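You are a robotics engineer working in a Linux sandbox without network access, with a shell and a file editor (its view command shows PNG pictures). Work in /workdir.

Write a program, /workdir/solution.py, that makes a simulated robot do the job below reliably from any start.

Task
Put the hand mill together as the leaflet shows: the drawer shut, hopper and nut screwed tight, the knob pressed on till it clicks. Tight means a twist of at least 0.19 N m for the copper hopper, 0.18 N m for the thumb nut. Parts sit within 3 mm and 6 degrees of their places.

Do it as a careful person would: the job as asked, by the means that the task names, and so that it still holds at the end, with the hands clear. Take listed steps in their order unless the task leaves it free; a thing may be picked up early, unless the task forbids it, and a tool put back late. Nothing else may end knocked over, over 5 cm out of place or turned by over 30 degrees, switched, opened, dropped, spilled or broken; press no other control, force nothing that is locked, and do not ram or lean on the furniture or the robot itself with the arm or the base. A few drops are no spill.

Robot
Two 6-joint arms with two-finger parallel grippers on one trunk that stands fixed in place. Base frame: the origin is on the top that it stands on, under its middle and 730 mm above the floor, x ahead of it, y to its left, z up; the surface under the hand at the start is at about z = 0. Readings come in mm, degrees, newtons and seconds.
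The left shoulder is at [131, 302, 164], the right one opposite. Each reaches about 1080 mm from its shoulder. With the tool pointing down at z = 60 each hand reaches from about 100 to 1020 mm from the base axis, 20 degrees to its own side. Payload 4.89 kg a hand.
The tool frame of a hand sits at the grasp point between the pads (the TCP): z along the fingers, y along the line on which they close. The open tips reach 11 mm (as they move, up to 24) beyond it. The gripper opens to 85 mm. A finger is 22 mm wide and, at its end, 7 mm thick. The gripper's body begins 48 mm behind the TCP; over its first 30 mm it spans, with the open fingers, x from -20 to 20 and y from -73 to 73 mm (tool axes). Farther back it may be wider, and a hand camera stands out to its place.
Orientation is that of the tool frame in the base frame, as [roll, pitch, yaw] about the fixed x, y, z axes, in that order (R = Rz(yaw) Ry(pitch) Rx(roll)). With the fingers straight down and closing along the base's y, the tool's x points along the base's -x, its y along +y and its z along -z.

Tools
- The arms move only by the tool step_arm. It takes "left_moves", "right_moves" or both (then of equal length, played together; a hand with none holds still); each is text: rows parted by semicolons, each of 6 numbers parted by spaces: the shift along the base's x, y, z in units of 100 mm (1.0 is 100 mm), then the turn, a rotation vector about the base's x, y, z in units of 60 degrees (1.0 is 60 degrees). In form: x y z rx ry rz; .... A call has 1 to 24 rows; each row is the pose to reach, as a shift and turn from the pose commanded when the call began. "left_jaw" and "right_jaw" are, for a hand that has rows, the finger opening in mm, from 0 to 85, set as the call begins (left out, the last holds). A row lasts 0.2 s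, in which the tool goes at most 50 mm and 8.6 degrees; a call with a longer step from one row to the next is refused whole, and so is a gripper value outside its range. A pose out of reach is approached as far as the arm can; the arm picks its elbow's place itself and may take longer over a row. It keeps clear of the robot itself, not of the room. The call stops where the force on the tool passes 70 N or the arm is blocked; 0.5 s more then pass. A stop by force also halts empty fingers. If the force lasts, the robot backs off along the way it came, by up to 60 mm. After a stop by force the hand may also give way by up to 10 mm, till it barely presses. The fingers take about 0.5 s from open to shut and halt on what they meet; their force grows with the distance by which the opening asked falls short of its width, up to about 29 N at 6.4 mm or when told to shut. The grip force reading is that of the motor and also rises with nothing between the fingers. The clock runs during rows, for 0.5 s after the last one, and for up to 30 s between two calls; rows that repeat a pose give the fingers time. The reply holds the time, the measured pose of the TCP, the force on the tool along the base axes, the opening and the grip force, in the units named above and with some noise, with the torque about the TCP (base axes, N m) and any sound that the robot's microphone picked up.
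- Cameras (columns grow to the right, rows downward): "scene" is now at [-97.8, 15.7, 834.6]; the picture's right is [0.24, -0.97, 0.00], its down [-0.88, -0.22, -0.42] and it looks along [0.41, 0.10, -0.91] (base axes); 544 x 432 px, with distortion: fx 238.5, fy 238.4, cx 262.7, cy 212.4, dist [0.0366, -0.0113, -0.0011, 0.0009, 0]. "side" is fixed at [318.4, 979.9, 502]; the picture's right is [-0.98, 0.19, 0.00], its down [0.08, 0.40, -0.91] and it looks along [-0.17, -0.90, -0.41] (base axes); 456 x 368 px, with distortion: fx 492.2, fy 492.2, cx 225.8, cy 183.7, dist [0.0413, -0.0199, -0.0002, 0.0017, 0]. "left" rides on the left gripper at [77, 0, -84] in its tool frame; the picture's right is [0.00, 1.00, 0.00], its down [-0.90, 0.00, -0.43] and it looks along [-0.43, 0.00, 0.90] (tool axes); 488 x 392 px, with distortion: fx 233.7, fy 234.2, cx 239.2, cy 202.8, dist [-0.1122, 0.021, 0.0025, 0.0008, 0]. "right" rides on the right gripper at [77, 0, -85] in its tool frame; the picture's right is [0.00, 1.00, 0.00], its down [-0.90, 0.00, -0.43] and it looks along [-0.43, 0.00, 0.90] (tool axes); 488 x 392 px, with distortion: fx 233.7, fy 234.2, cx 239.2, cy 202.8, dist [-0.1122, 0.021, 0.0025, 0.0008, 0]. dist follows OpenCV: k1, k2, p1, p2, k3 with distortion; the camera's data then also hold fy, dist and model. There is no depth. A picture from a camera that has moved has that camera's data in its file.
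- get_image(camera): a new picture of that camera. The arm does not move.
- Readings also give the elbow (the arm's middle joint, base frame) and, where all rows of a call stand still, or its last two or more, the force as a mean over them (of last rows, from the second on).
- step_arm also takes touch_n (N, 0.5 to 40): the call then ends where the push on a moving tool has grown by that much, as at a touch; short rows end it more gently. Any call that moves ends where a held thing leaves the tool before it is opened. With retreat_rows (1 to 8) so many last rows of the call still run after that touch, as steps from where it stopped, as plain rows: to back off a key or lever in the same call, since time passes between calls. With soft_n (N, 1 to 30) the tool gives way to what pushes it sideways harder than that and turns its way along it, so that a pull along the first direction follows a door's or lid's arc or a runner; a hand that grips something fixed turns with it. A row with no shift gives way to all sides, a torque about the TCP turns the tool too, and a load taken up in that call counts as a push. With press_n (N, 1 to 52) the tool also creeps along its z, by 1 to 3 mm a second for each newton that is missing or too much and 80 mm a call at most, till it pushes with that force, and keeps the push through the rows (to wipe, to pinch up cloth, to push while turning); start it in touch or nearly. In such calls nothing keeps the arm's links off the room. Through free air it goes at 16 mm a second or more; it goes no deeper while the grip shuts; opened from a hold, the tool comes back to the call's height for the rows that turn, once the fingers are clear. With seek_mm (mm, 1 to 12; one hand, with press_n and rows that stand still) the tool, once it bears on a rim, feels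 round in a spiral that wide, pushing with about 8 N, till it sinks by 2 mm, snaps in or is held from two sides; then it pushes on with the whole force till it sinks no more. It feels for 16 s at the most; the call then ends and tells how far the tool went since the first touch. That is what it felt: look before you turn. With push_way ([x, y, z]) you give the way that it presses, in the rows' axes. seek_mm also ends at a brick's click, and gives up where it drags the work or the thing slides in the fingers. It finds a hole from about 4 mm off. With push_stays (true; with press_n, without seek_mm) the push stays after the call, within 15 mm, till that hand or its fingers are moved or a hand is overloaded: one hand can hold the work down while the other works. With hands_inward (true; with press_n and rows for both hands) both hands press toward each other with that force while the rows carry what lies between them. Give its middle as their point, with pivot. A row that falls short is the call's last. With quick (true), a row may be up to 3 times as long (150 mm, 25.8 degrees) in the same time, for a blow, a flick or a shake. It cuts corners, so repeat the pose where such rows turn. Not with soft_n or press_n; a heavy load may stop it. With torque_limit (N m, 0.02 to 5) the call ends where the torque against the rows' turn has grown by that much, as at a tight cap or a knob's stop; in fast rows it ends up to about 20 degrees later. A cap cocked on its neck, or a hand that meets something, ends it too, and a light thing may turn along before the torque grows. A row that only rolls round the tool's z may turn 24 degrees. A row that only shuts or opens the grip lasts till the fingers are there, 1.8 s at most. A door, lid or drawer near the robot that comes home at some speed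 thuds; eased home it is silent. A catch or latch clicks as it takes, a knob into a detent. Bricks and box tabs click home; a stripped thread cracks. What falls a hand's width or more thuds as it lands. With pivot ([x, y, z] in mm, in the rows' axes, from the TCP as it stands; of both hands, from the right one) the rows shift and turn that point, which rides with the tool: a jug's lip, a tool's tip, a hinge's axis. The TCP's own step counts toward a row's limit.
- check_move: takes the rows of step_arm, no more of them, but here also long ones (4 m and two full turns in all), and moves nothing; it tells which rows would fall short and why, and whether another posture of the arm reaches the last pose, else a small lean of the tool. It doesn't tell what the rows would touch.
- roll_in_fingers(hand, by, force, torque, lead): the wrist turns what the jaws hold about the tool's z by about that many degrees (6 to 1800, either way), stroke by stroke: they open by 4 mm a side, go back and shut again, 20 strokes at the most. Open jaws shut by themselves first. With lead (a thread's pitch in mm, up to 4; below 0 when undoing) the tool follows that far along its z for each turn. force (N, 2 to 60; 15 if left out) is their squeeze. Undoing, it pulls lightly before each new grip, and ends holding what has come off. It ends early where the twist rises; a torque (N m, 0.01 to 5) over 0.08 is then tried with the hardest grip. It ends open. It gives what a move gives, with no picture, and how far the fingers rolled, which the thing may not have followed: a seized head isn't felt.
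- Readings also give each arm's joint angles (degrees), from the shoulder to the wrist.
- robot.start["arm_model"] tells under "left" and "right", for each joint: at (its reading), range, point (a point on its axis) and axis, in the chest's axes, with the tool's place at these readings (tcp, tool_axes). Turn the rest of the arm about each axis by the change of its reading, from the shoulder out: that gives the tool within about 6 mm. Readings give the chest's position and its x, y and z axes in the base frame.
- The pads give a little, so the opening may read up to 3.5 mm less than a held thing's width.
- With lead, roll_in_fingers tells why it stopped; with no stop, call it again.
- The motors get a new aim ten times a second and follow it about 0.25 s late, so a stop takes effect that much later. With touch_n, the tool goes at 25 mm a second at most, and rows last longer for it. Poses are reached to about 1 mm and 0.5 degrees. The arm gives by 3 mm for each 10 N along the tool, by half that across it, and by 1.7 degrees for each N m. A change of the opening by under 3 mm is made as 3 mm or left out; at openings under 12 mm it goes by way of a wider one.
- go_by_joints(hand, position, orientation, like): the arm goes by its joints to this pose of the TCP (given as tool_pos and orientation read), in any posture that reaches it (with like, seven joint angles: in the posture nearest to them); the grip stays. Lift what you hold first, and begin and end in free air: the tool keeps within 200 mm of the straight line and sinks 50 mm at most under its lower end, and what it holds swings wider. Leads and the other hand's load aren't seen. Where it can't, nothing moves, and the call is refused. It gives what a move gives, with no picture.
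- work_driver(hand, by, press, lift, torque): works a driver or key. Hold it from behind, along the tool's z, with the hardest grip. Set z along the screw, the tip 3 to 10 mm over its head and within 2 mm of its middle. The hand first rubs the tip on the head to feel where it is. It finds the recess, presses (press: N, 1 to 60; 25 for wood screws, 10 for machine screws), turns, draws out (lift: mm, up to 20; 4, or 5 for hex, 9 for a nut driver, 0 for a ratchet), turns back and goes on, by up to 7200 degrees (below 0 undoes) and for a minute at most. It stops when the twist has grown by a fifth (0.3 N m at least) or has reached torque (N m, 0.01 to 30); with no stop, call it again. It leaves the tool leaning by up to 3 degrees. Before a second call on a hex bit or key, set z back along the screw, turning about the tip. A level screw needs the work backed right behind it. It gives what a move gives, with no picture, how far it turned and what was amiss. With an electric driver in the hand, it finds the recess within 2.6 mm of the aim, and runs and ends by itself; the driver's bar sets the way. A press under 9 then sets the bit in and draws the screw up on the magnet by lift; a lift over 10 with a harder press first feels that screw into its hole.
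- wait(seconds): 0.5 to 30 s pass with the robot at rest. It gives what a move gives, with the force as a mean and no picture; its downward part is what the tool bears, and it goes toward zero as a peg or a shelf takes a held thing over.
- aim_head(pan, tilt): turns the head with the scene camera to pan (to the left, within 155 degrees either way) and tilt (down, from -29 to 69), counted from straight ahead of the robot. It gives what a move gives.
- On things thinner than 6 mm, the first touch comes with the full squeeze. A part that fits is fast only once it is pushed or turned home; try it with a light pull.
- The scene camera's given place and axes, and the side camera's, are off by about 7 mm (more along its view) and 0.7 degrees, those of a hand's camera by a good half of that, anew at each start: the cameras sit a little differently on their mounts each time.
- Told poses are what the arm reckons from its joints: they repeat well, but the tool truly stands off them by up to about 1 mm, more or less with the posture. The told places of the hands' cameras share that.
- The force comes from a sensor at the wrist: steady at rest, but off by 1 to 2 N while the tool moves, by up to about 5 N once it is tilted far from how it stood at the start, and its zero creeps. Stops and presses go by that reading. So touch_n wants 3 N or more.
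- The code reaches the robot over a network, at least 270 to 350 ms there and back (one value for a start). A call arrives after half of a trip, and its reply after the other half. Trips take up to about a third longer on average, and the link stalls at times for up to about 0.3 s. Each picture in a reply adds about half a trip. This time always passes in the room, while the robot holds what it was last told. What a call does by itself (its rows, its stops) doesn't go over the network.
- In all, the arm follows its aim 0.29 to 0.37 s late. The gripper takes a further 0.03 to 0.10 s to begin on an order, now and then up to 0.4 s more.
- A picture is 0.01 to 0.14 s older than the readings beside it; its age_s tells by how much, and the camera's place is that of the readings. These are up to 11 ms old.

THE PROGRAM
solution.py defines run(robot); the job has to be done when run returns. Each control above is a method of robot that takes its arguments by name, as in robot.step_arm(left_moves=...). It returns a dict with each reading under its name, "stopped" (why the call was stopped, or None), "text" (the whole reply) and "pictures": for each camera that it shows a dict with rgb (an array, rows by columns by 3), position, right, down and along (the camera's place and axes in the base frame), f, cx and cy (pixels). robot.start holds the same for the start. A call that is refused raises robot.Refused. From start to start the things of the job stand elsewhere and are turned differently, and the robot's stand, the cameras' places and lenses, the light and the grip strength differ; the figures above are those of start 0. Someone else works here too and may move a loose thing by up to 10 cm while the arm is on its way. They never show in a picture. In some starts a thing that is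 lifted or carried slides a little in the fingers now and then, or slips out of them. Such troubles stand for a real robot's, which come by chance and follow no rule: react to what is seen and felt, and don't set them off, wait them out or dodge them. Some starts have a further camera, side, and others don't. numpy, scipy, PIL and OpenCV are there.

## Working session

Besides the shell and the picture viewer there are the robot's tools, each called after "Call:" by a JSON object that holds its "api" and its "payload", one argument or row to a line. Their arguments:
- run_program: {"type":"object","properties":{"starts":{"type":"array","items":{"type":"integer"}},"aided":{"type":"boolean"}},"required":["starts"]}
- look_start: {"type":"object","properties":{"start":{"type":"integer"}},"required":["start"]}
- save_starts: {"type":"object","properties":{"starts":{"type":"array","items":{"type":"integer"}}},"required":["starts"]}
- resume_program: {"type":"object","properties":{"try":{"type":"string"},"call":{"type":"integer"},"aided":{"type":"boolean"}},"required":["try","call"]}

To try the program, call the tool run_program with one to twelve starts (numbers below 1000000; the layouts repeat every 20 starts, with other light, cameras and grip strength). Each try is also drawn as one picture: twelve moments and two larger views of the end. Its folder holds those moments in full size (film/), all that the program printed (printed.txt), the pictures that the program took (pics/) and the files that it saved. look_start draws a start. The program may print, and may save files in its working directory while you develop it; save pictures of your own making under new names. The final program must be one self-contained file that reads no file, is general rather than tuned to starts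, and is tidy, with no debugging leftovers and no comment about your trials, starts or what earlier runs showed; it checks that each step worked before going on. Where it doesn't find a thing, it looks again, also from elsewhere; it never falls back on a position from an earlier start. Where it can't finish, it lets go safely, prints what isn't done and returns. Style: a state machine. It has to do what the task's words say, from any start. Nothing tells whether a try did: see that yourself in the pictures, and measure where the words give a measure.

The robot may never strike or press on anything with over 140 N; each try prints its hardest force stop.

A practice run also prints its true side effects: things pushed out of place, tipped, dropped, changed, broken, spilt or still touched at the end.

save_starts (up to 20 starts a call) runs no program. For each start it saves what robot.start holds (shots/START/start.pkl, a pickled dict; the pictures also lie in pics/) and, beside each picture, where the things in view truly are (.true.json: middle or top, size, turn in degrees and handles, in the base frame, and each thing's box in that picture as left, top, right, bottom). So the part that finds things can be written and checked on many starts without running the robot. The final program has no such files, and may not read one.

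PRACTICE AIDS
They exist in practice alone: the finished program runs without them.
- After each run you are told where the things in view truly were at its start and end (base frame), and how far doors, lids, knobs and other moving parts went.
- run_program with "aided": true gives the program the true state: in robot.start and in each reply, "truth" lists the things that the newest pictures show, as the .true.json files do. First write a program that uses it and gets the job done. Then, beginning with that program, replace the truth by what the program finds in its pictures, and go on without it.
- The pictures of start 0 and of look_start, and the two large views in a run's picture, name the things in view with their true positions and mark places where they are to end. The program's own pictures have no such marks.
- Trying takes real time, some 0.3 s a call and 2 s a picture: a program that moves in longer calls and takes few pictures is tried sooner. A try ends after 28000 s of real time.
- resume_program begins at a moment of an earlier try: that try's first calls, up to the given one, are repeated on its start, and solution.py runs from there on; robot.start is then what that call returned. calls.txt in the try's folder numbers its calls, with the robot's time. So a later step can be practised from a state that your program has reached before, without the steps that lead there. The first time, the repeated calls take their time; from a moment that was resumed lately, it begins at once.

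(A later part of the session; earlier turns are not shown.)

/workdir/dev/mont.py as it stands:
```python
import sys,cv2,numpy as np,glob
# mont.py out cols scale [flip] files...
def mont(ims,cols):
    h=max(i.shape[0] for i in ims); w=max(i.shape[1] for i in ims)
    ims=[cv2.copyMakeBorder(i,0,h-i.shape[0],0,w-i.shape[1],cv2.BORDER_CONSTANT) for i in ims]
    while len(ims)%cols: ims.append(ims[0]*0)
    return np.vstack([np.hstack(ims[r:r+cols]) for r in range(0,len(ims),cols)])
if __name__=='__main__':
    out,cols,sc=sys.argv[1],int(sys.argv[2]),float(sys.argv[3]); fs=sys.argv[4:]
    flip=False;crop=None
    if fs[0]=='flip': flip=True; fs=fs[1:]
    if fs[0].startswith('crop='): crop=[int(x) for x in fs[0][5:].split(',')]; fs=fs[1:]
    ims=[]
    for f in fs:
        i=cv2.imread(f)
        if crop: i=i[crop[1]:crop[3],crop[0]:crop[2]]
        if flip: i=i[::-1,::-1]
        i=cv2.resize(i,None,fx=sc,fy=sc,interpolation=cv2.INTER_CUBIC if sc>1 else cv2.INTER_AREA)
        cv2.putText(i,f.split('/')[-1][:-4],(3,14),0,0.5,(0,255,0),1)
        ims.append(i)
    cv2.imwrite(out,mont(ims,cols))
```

View /workdir/pics/m.png

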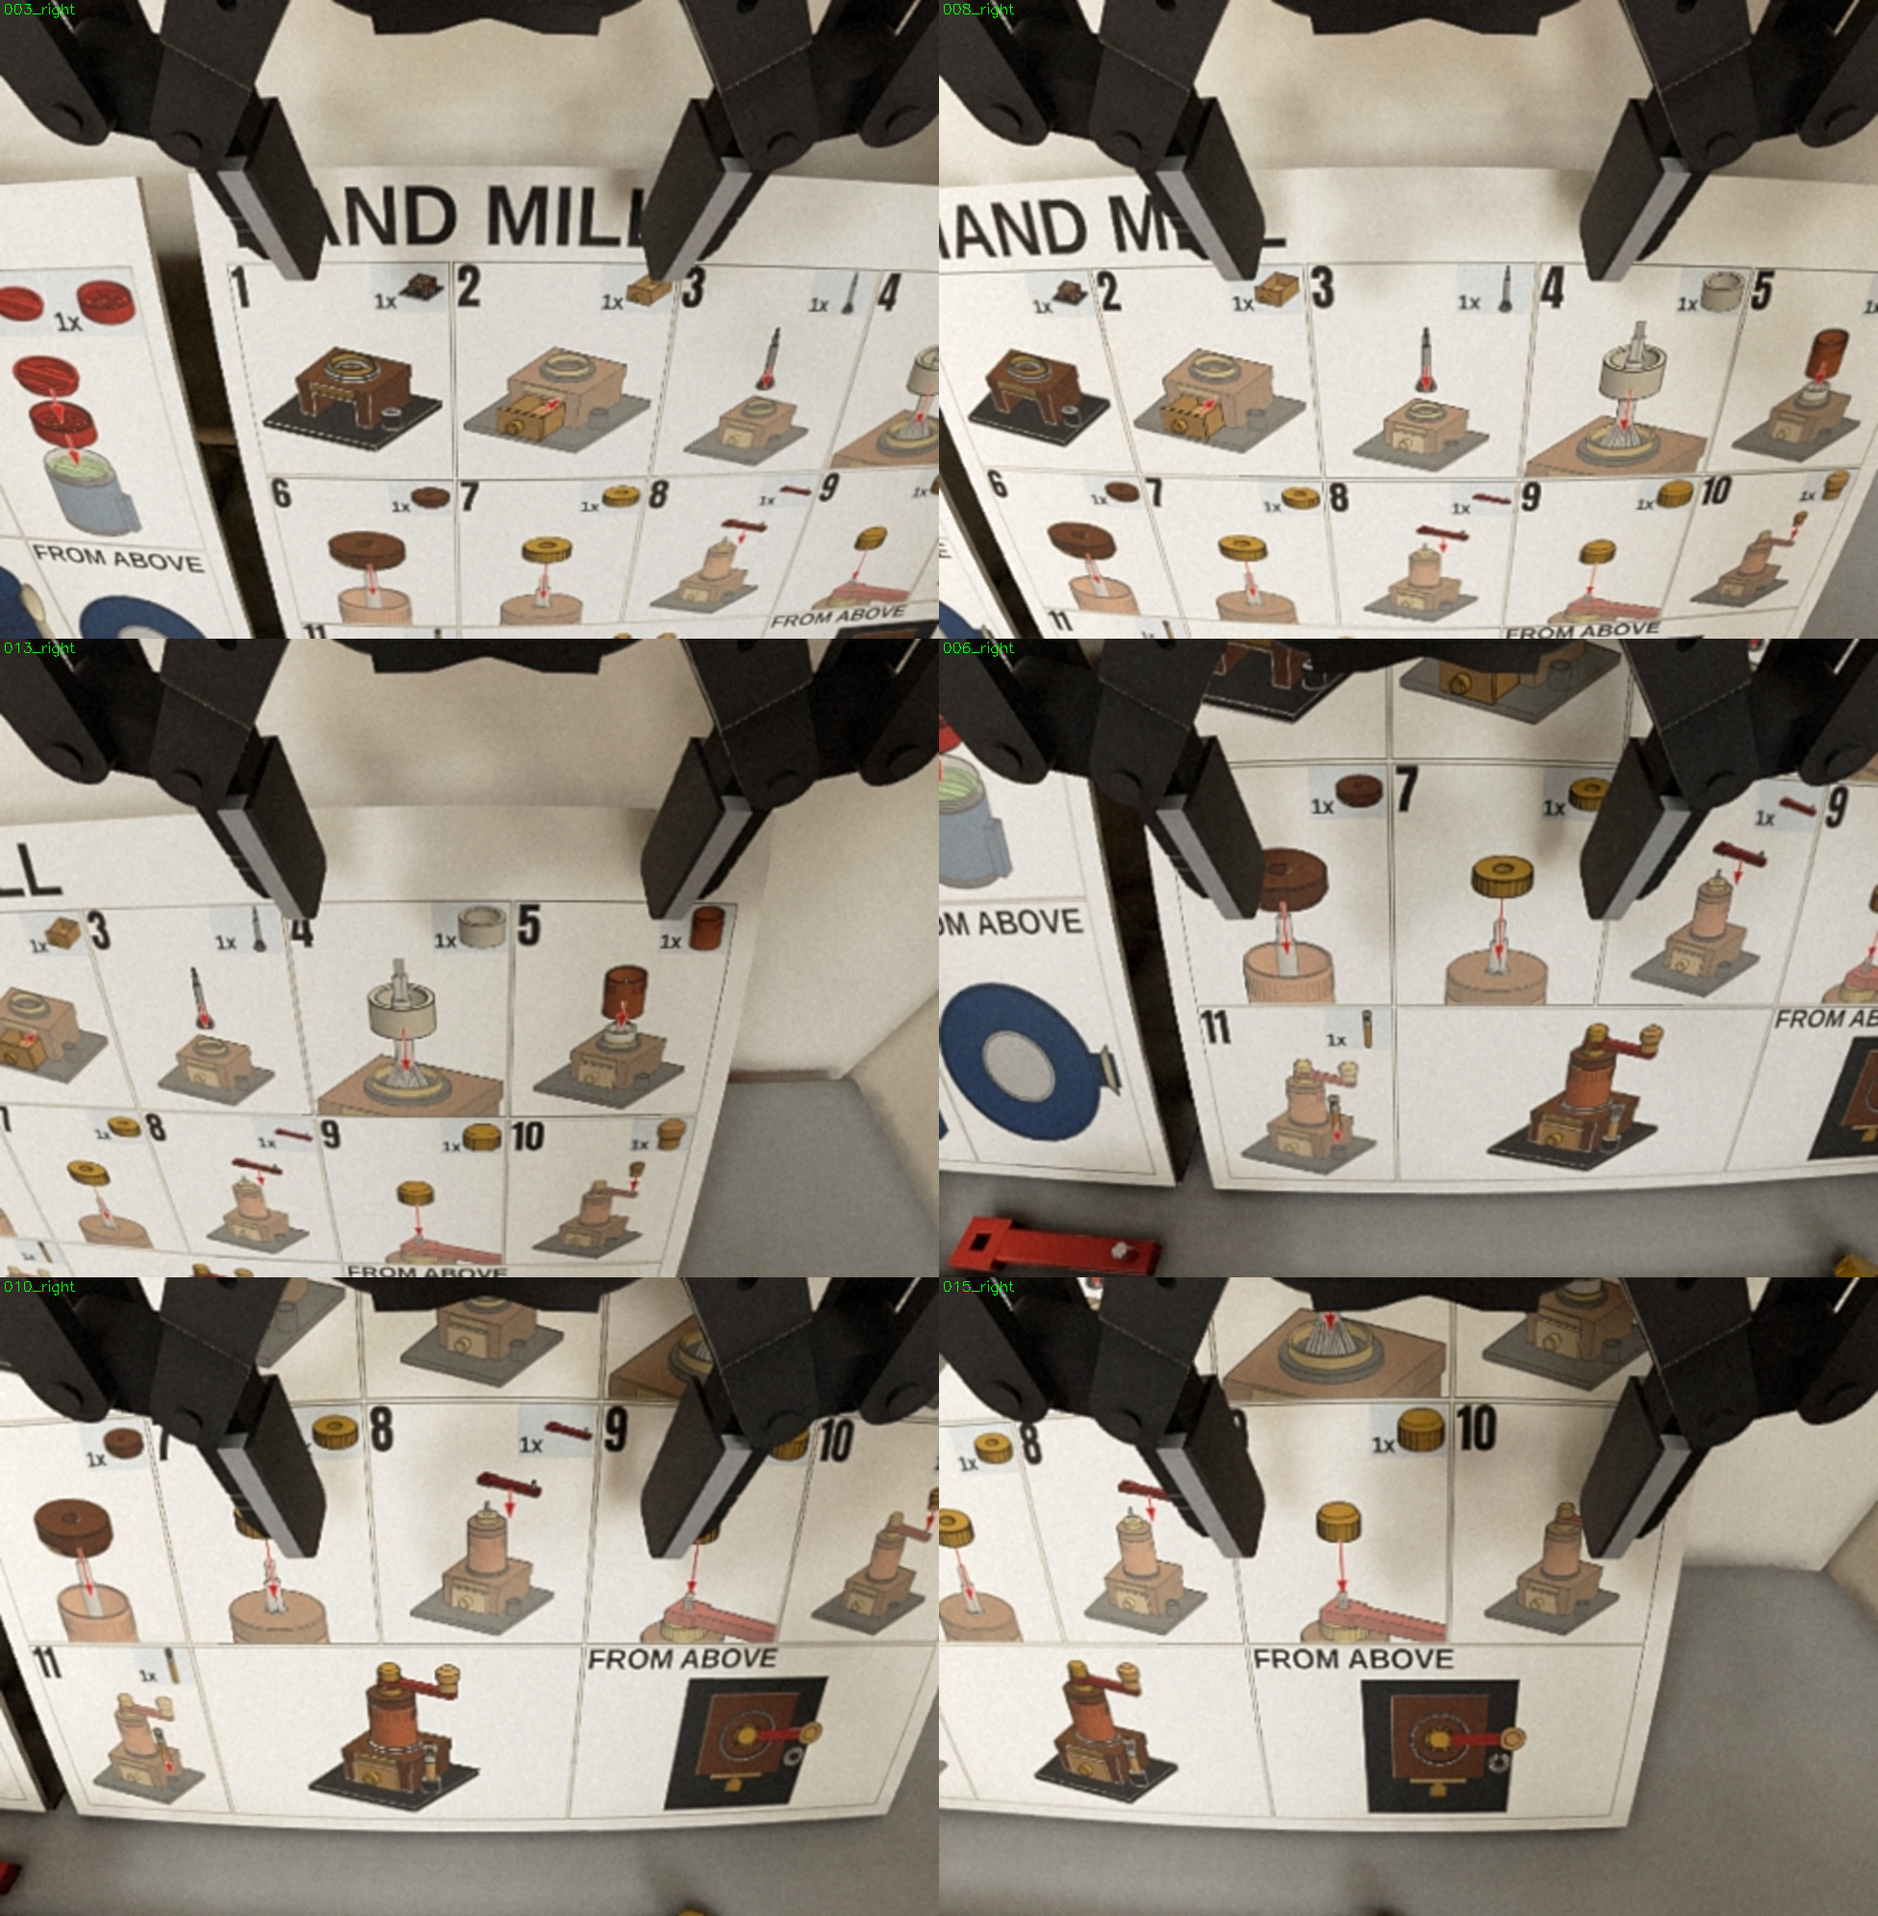

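```bash
cd /workdir; cat > dev/base.py <<'E'
import numpy as np, cv2, time, pickle, os
from scipy.spatial.transform import Rotation as Rot
def Rm(rpy): return Rot.from_euler('xyz',rpy,degrees=True).as_matrix()
def rv(v): return Rot.from_rotvec(np.radians(v)).as_matrix()
DOWN=np.array([[-1,0,0],[0,1,0],[0,0,-1.]])
def down(yaw): return rv([0,0,yaw])@DOWN
class B:
    def __init__(s,robot):
        s.r=robot; s.last=robot.start; s.shots=[]
        s.truth={t['name']:t for t in robot.start.get('truth',[])}
    def p(s,h): return np.array(s.last[h+'_tool_pos'],float)
    def R(s,h): return Rm(s.last[h+'_orientation'])
    def upd(s,o):
        if 'time_s' in o: s.last=o
        for t in o.get('truth',[]): s.truth[t['name']]=t
        return o
    def move(s,h,p=None,R=None,jaw=None,step=45,astep=8,hold=0,**kw):
        p=s.p(h) if p is None else np.array(p,float); R=s.R(h) if R is None else R
        d=p-s.p(h); w=np.degrees(Rot.from_matrix(R@s.R(h).T).as_rotvec())
        n=max(1,int(np.ceil(max(np.linalg.norm(d)/step,np.linalg.norm(w)/astep))))
        done=0
        while done<n:
            k=min(24-hold,n-done)
            rows=';'.join(' '.join('%.5f'%x for x in list(d*min(i+1,k)/n/100)+list(w*min(i+1,k)/n/60)) for i in range(k+hold))
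            a={h+'_moves':rows}
            if jaw is not None: a[h+'_jaw']=jaw
            o=s.upd(s.r.step_arm(**a,**kw)); done+=k
            if o['stopped']: print('STOP',o['stopped']); break
        return o
    def shot(s,cam,tag=''):
        o=s.upd(s.r.get_image(camera=cam)); pic=dict(o['pictures'][cam]); pic['tag']=tag; pic['cam']=cam
        if cam in('left','right'):
            pic['p']=s.p(cam); pic['R']=s.R(cam); pic['q']=s.last[cam+'_joint angles']; pic['gap']=s.last[cam+'_finger_gap']
        pic['truth']=dict(s.truth)
        s.shots.append(pic); return pic
    def save(s): pickle.dump(s.shots,open('shots.pkl','wb'))
    def st(s,h,tag=''):
        o=s.last
        print(tag,'t=%.1f'%o['time_s'],h,o[h+'_tool_pos'],o[h+'_orientation'],'F',o[h+'_force'],'T',o[h+'_wrist_torque'],'gap',o[h+'_finger_gap'],o[h+'_grip_force'],'stop:',o['stopped'],[ (k,v) for k,v in o.items() if 'sound' in k or 'heard' in k])
E
cat dev/base.py > solution.py; cat >> solution.py <<'E'
def run(robot):
    b=B(robot)
    C=lambda n: np.array(b.truth[n]['centre'])
    b.move('left',[330,520,300]); 
    for h,names in (('right',['hand mill stand','hopper lid','mill crank','crank knob','thumb nut','setting collar','mill brush']),('left',['hand mill stand','spice drawer','copper hopper','grinding ring','cone spindle'])):
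        # overview
        for yaw in (0,60,120,-60,-120):
            R=down(yaw); c=np.array([330,-90 if h=='right' else 200,0.])
            b.move(h,b.p(h),down(yaw/2))
            b.move(h,c+[0,0,270]-R[:,0]*60,R); b.shot(h,'over')
        b.move(h,None,down(0))
        for n in names:
            t=b.truth[n]; c=C(n); top=t['foot_top_z'][1]
            z=max(top+25,{'thumb nut':105,'setting collar':105,'mill crank':75,'hopper lid':75,'crank knob':75,'grinding ring':75}.get(n,0))
            for yaw,off,dz in ((0,77,0),(0,-10,0),(-90,-10,0),(0,None,0),(90,-10,0)):
                R=down(yaw)
                if off is None: b.move(h,[*b.p(h)[:2],170],R); continue
                if n=='hand mill stand' and off<0: off=-50
                p=np.array([c[0],c[1],z])-R[:,0]*off
                b.move(h,[*b.p(h)[:2],170]); b.move(h,[p[0],p[1],170],R)
                b.move(h,p,R,touch_n=None) if False else b.move(h,p,R)
                b.shot(h,n)
            b.move(h,[*b.p(h)[:2],170]);b.move(h,None,down(0))
        b.move(h,[*b.p(h)[:2],280]); b.move(h,[330,-420 if h=='right' else 520,300])
    b.save()
E
```

```text
(no output)
```

Call:
{"api": "run_program", "payload": {
  "starts": [9],
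  "aided": true
}}

```text
start 9: the program ran to its end; ended at 425 s after 265 calls; force stops 0; side effects: none; picture: runs/003_start9/film.png
truly, at the start (base frame, mm): hand mill stand middle [300.0, 50.0, 50.0], turned -90.0 degrees; spice drawer middle [252.0, 200.0, 30.0], turned -90.0 degrees; cone spindle middle [238.0, 336.0, 67.0], turned -23.0 degrees; grinding ring middle [385.0, 334.0, 24.0], turned 123.0 degrees; hopper lid middle [359.0, -137.0, 21.0], turned -24.0 degrees; setting collar middle [187.0, -239.0, 17.0], turned -16.0 degrees; mill crank middle [295.0, -123.0, 23.0], turned -90.0 degrees; mill brush middle [240.0, -218.0, 51.0], turned -90.0 degrees; copper hopper middle [380.0, 200.0, 42.0], turned -90.0 degrees; thumb nut middle [272.0, -259.0, 21.0], turned 142.0 degrees; crank knob middle [173.0, -61.0, 28.0], turned -4.0 degrees; lunch jar leaflet middle [577.0, 270.0, 133.0], turned -90.0 degrees; hand mill leaflet middle [557.0, -235.0, 133.0], turned -92.0 degrees; blue board middle [300.0, 50.0, 6.0], turned -90.0 degrees
truly, at the end (base frame, mm): hand mill stand middle [300.0, 50.0, 50.0], turned -90.0 degrees; spice drawer middle [252.0, 200.0, 30.0], turned -90.0 degrees; cone spindle middle [238.0, 336.0, 67.0], turned -23.0 degrees; grinding ring middle [385.0, 334.0, 24.0], turned 123.0 degrees; hopper lid middle [359.0, -137.0, 21.0], turned -24.0 degrees; setting collar middle [187.0, -239.0, 17.0], turned -16.0 degrees; mill crank middle [295.0, -123.0, 23.0], turned -90.0 degrees; mill brush middle [240.0, -218.0, 51.0], turned -90.0 degrees; copper hopper middle [380.0, 200.0, 42.0], turned -90.0 degrees; thumb nut middle [272.0, -259.0, 21.0], turned 142.0 degrees; crank knob middle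 [173.0, -61.0, 28.0], turned -4.0 degrees; hand mill leaflet middle [557.0, -235.0, 133.0], turned -92.0 degrees; lunch jar leaflet middle [577.0, 270.0, 133.0], turned -90.0 degrees; teal t-shirt middle [122.0, 790.0, 22.0], its own corners (two of the hem, then the upper outer ends) [[71.0, 767.0, 3.0], [126.0, 796.0, 2.0], [154.0, 728.0, 1.0], [78.0, 905.0, 2.0]], the middle of its top edge [167.0, 825.0, 2.0], 22% lying open
```

```bash
cd /workdir; cat > dev/geo.py <<'E'
import numpy as np, cv2, pickle, sys
sys.path.insert(0,'/workdir/dev')
from mont import mont
def proj(pic,P):
    P=np.atleast_2d(P); Rc=np.array([pic['right'],pic['down'],pic['along']])
    X=(P-pic['position'])@Rc.T
    x,y=X[:,0]/X[:,2],X[:,1]/X[:,2]; k1,k2,p1,p2,k3=pic['dist']; r2=x*x+y*y
    f=1+k1*r2+k2*r2*r2+k3*r2**3
    return np.c_[pic['f']*(x*f+2*p1*x*y+p2*(r2+2*x*x))+pic['cx'],pic['fy']*(y*f+p1*(r2+2*y*y)+2*p2*x*y)+pic['cy']]
def crop(pic,c,rad,size=360,flip=True):
    uv=proj(pic,c)[0]; d=np.linalg.norm(np.array(c)-pic['position']); r=rad*pic['f']/d
    s=size/(2*r); M=np.array([[s,0,size/2-s*uv[0]],[0,s,size/2-s*uv[1]]])
    i=cv2.warpAffine(pic['rgb'][...,::-1],M,(size,size),flags=cv2.INTER_CUBIC)
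    return np.ascontiguousarray(i[::-1,::-1] if flip else i)
E
python3 -c "
import sys; sys.path.insert(0,'dev')
from geo import *
S=pickle.load(open('runs/003_start9/shots.pkl','rb'))
def sheet(names,out,size):
  ims=[]
  for s in S:
    if s['tag'] in names:
        t=s['truth'][s['tag']]; ims.append(crop(s,t['centre'],max(t['size'])*0.8,size))
  cv2.imwrite(out,mont(ims,4))
sheet(['hand mill stand'],'pics/a.png',480)
sheet(['hopper lid','mill crank','crank knob','thumb nut','setting collar'],'pics/b.png',360)
sheet(['mill brush','spice drawer','copper hopper','grinding ring','cone spindle'],'pics/c.png',360)
"
```

```text
(no output)
```

View /workdir/pics/a.png

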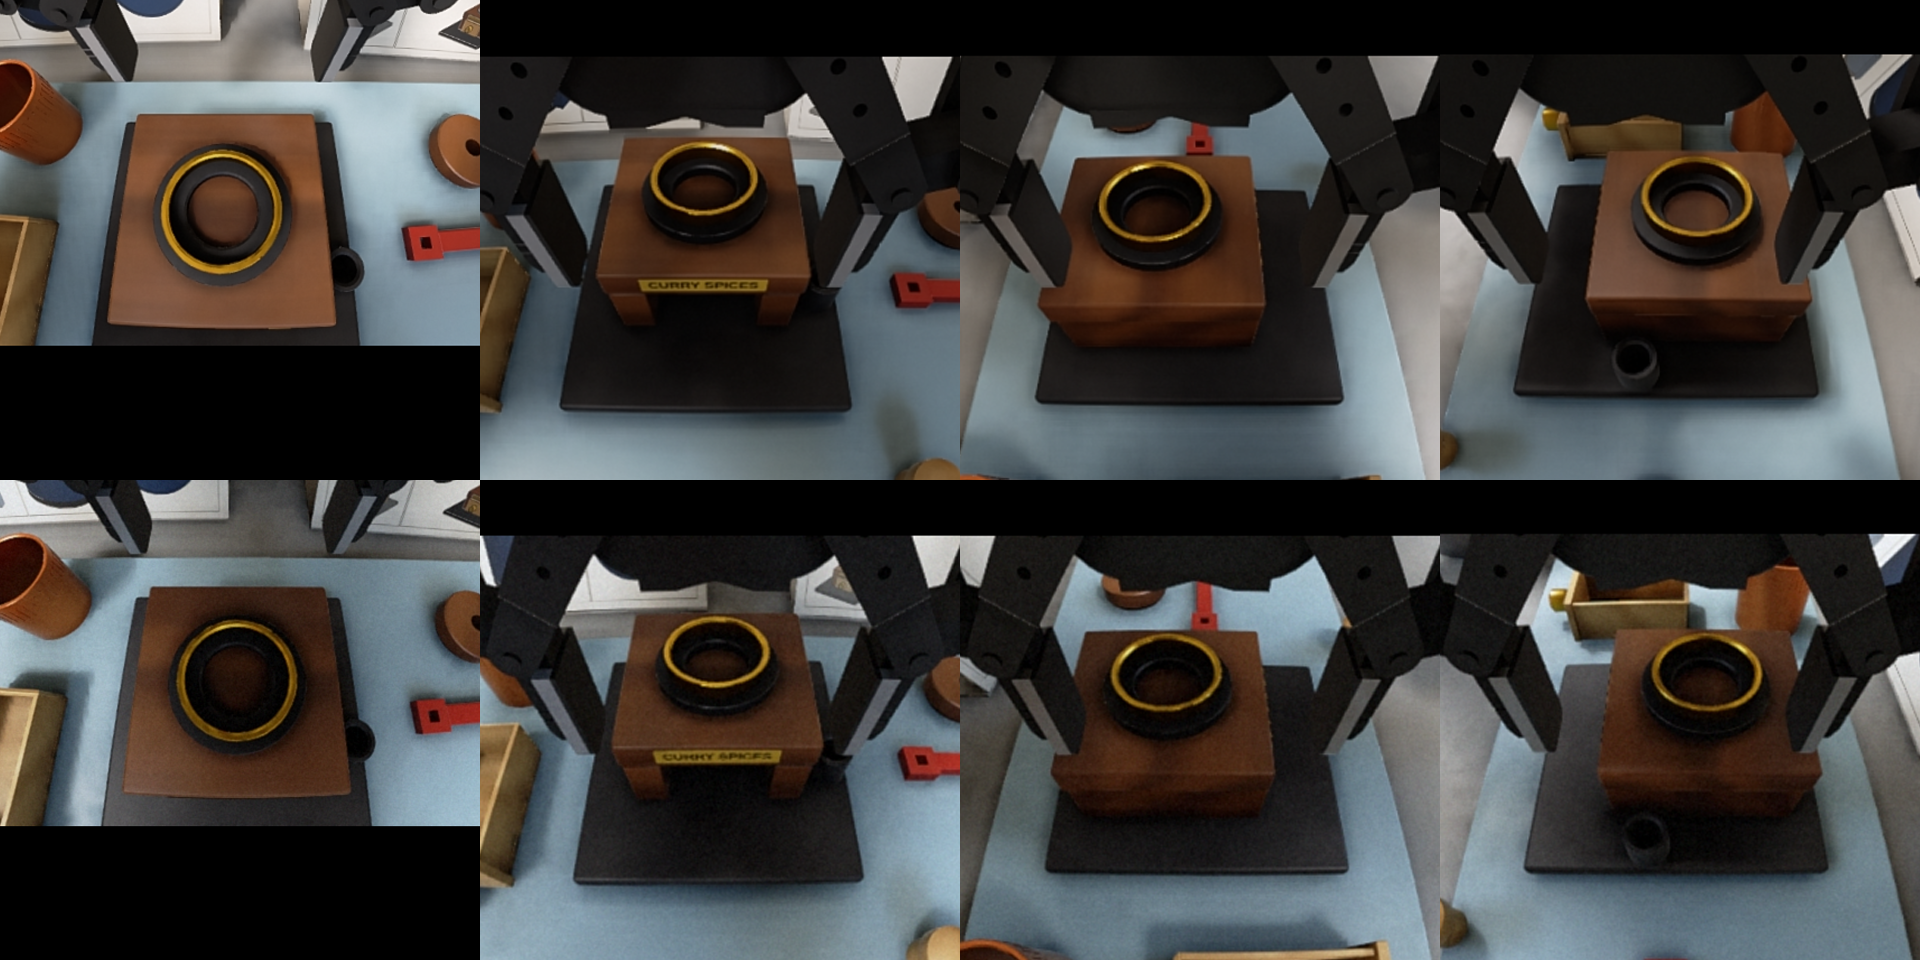

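View /workdir/pics/b.png

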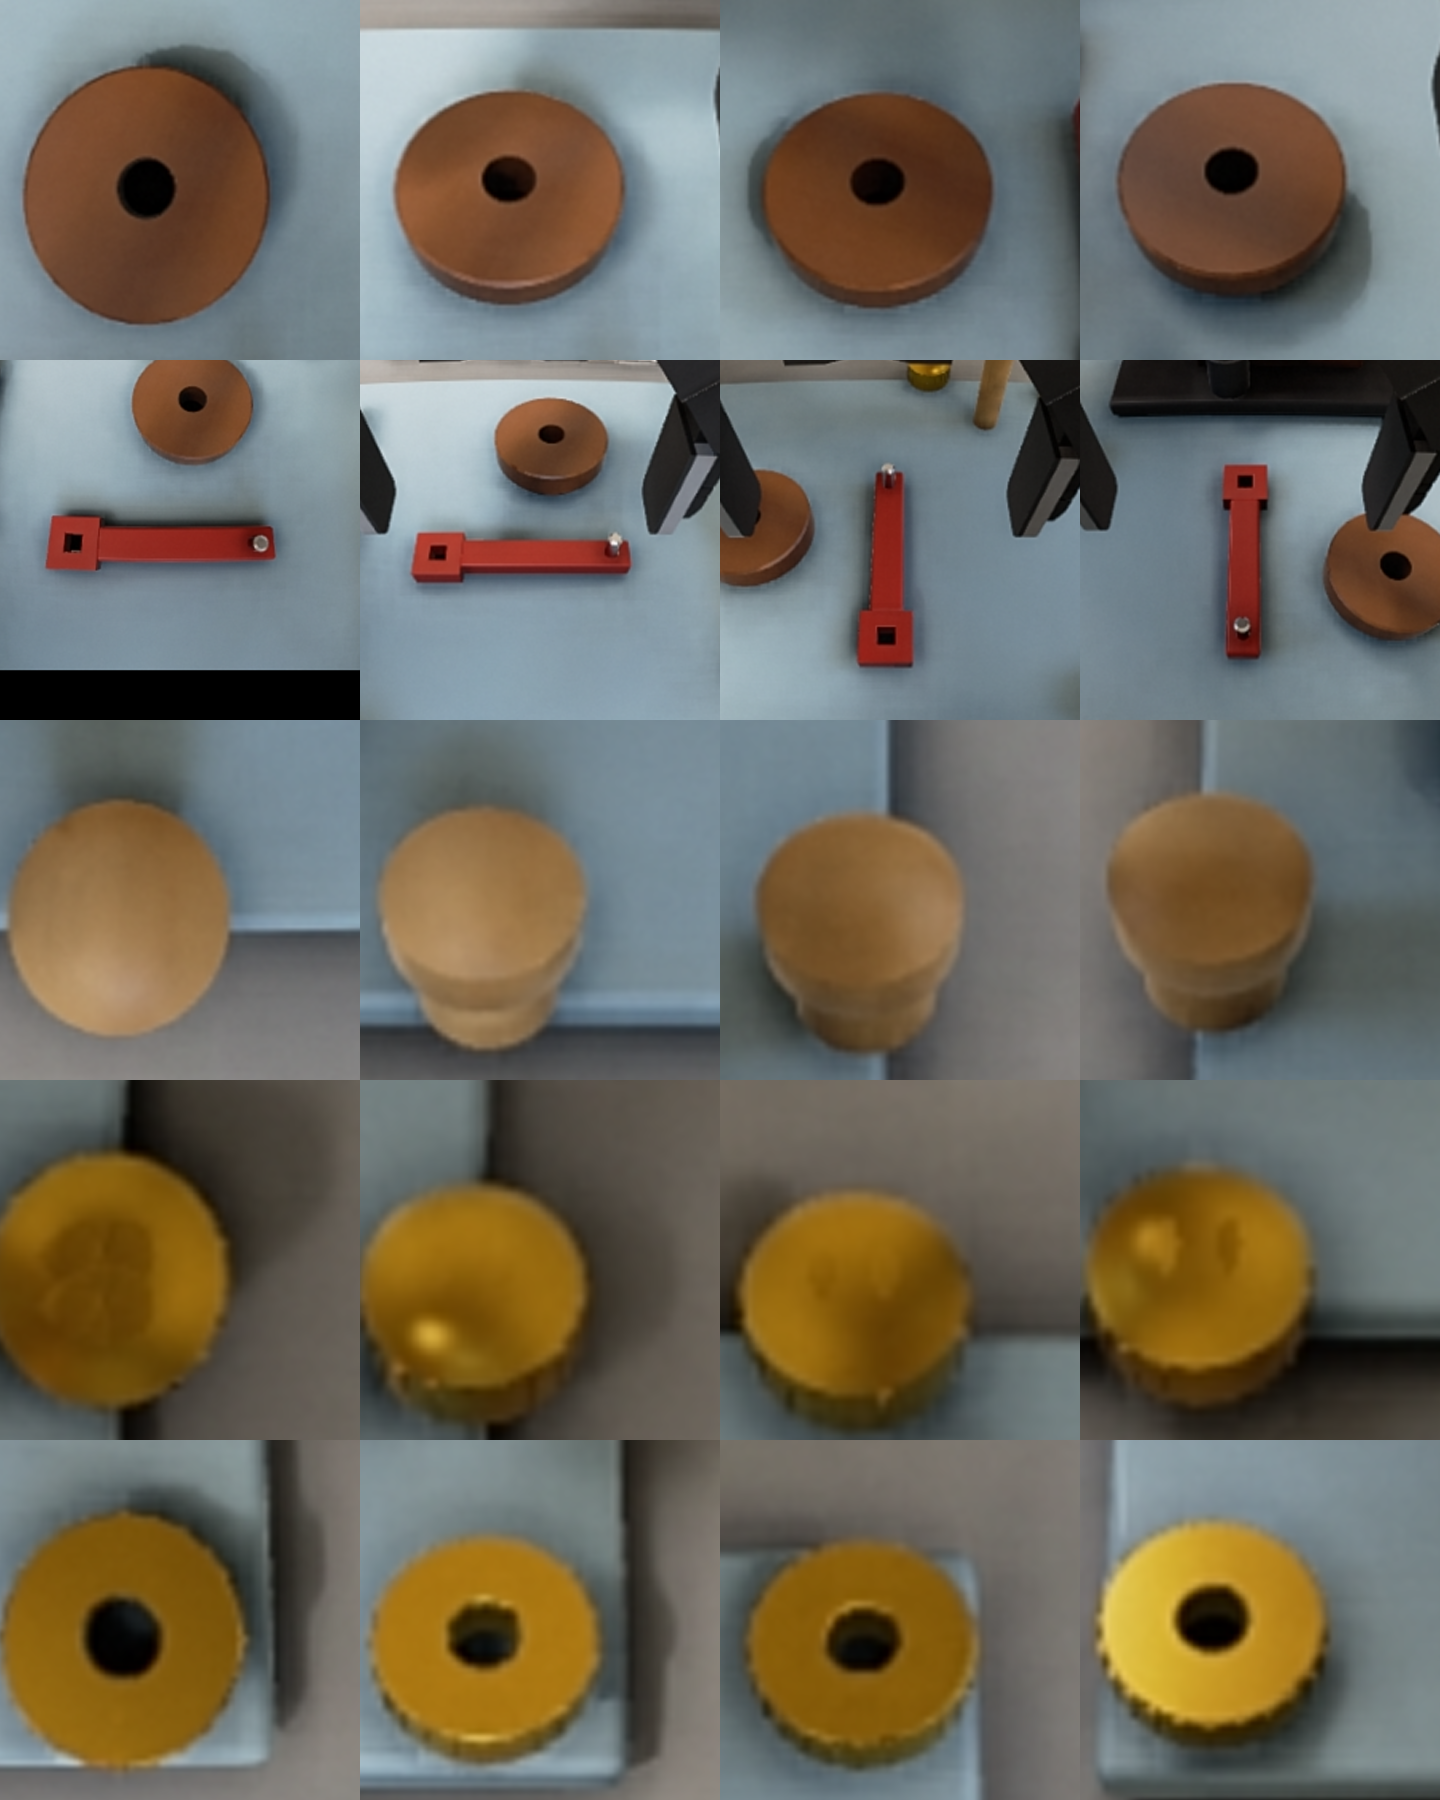

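View /workdir/pics/c.png

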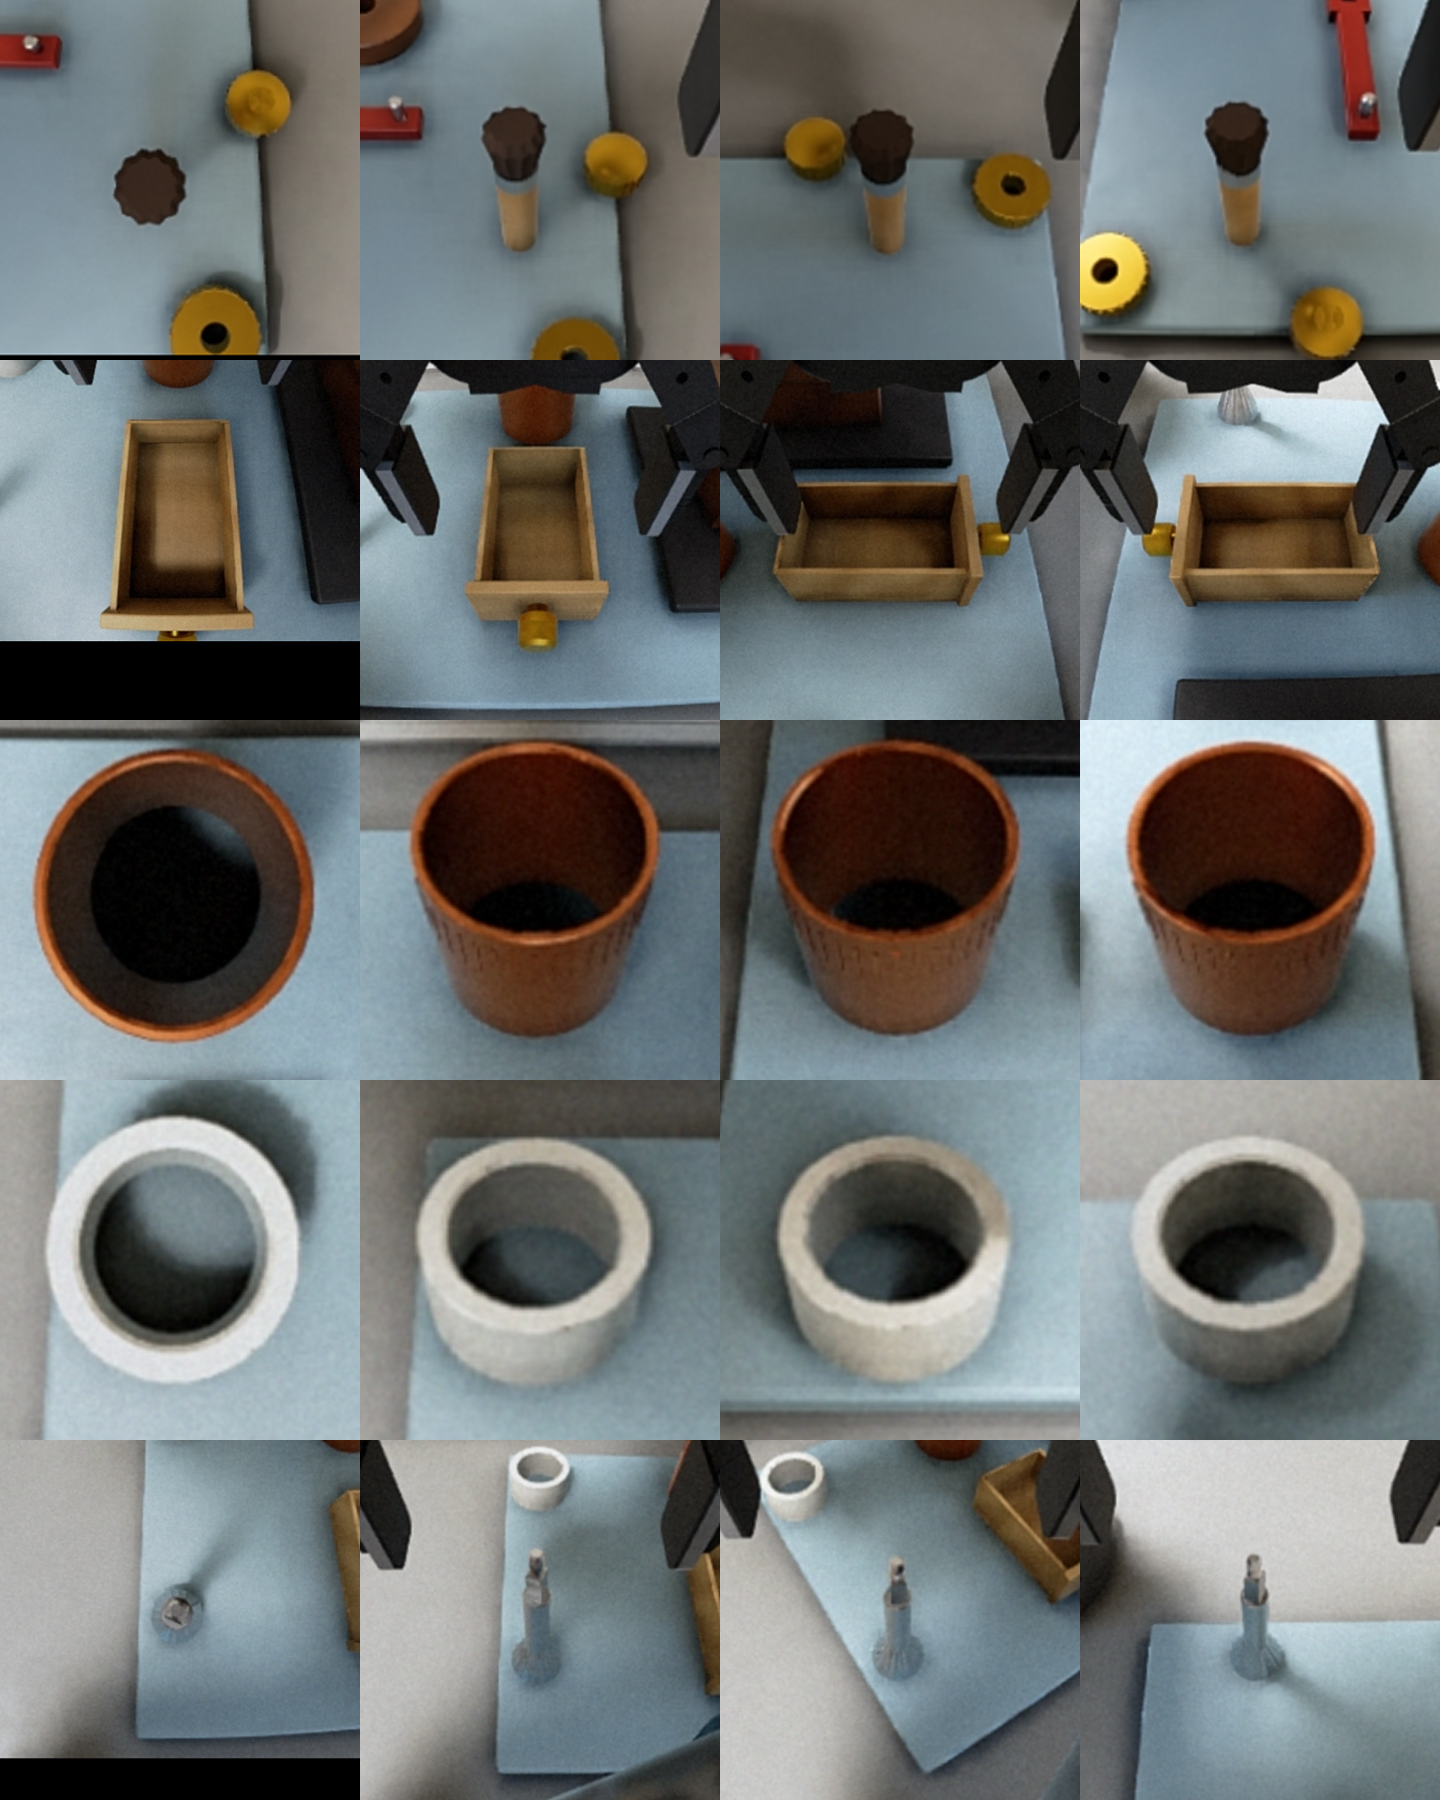

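```bash
cd /workdir; cat > dev/ba.py <<'E'
import sys; sys.path.insert(0,'/workdir/dev')
from geo import *
from scipy.optimize import least_squares
from scipy.spatial.transform import Rotation as Rot
def fixed(s,x):
    s=dict(s); Rc=np.array([s['right'],s['down'],s['along']]).T
    s['position']=s['position']+Rc@x[:3]; Rc=Rc@Rot.from_rotvec(np.radians(x[3:])).as_matrix()
    s['right'],s['down'],s['along']=Rc.T; return s
def norm(s,uv):
    K=np.array([[s['f'],0,s['cx']],[0,s['fy'],s['cy']],[0,0,1]])
    p=cv2.undistortPointsIter(np.float64(uv).reshape(-1,1,2),K,s['dist'],None,None,(3,30,1e-9)).reshape(-1,2)
    return np.c_[p,np.ones(len(p))]
def calib(S):
    sift=cv2.SIFT_create(contrastThreshold=0.02)
    F=[]
    for s in S:
        g=cv2.cvtColor(s['rgb'],cv2.COLOR_RGB2GRAY); m=np.full(g.shape,255,np.uint8); m[235:,:175]=0; m[235:,310:]=0; m[360:]=0
        k,d=sift.detectAndCompute(g,m); F.append((norm(s,np.array([a.pt for a in k])-0.25+0.0),d))
    M=[]
    for i in range(len(S)):
        for j in range(i):
            if np.linalg.norm(S[i]['position']-S[j]['position'])<40: continue
            mm=cv2.BFMatcher().knnMatch(F[i][1],F[j][1],k=2)
            for a,b in mm:
                if a.distance<0.6*b.distance: M.append((i,j,*F[i][0][a.queryIdx],*F[j][0][a.trainIdx]))
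    M=np.array(M); I,J=M[:,0].astype(int),M[:,1].astype(int)
    def res(x):
        T=[fixed(s,x) for s in S]; P=np.array([t['position'] for t in T]); R=np.array([np.array([t['right'],t['down'],t['along']]).T for t in T])
        a=np.einsum('nij,nj->ni',R[I],M[:,2:5]); b=np.einsum('nij,nj->ni',R[J],M[:,5:8]); t=P[J]-P[I]
        na=np.cross(t,a); nb=np.cross(t,b)
        return 234*np.sum(na*b,1)/np.sqrt((na**2).sum(1)+(nb**2).sum(1))
    keep=abs(res(np.zeros(6)))<12; M=M[keep]; I=I[keep]; J=J[keep]
    r=least_squares(res,np.zeros(6),loss='cauchy',f_scale=1.0); r=least_squares(res,r.x,loss='cauchy',f_scale=0.3)
    print(len(M),r.x.round(2),np.median(abs(res(r.x))),np.median(abs(res(r.x*0))))
    return r.x
if __name__=='__main__':
    S=pickle.load(open(sys.argv[1],'rb'))
    for c in('right','left'):
        T=[s for s in S if s['cam']==c]
        calib(T); calib([s for s in T if s['tag']=='over'])
        print(np.mean([s['R'].T@(s['position']-s['p']) for s in T],0), Rot.from_matrix([s['R'].T@np.array([s['right'],s['down'],s['along']]).T for s in T]).mean().as_matrix().round(4))
E
python3 dev/ba.py runs/003_start9/shots.pkl
python3 -c "
import sys; sys.path.insert(0,'dev')
from geo import *
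S=pickle.load(open('runs/003_start9/shots.pkl','rb'))
cv2.imwrite('pics/a.png',mont([s['rgb'][...,::-1] for s in S if s['tag']=='over'][:8],4))"
```

```text
884 [-5.7  -4.37 12.82  0.14 -0.11 -0.04] 0.7568937673547007 2.7096899591124695Traceback (most recent call last):
  File "/workdir/dev/ba.py", line 40, in <module>
    calib(T); calib([s for s in T if s['tag']=='over'])
              ~~~~~^^^^^^^^^^^^^^^^^^^^^^^^^^^^^^^^^^^^
  File "/workdir/dev/ba.py", line 26, in calib
    M=np.array(M); I,J=M[:,0].astype(int),M[:,1].astype(int)
                       ~^^^^^
IndexError: too many indices for array: array is 1-dimensional, but 2 were indexed
```

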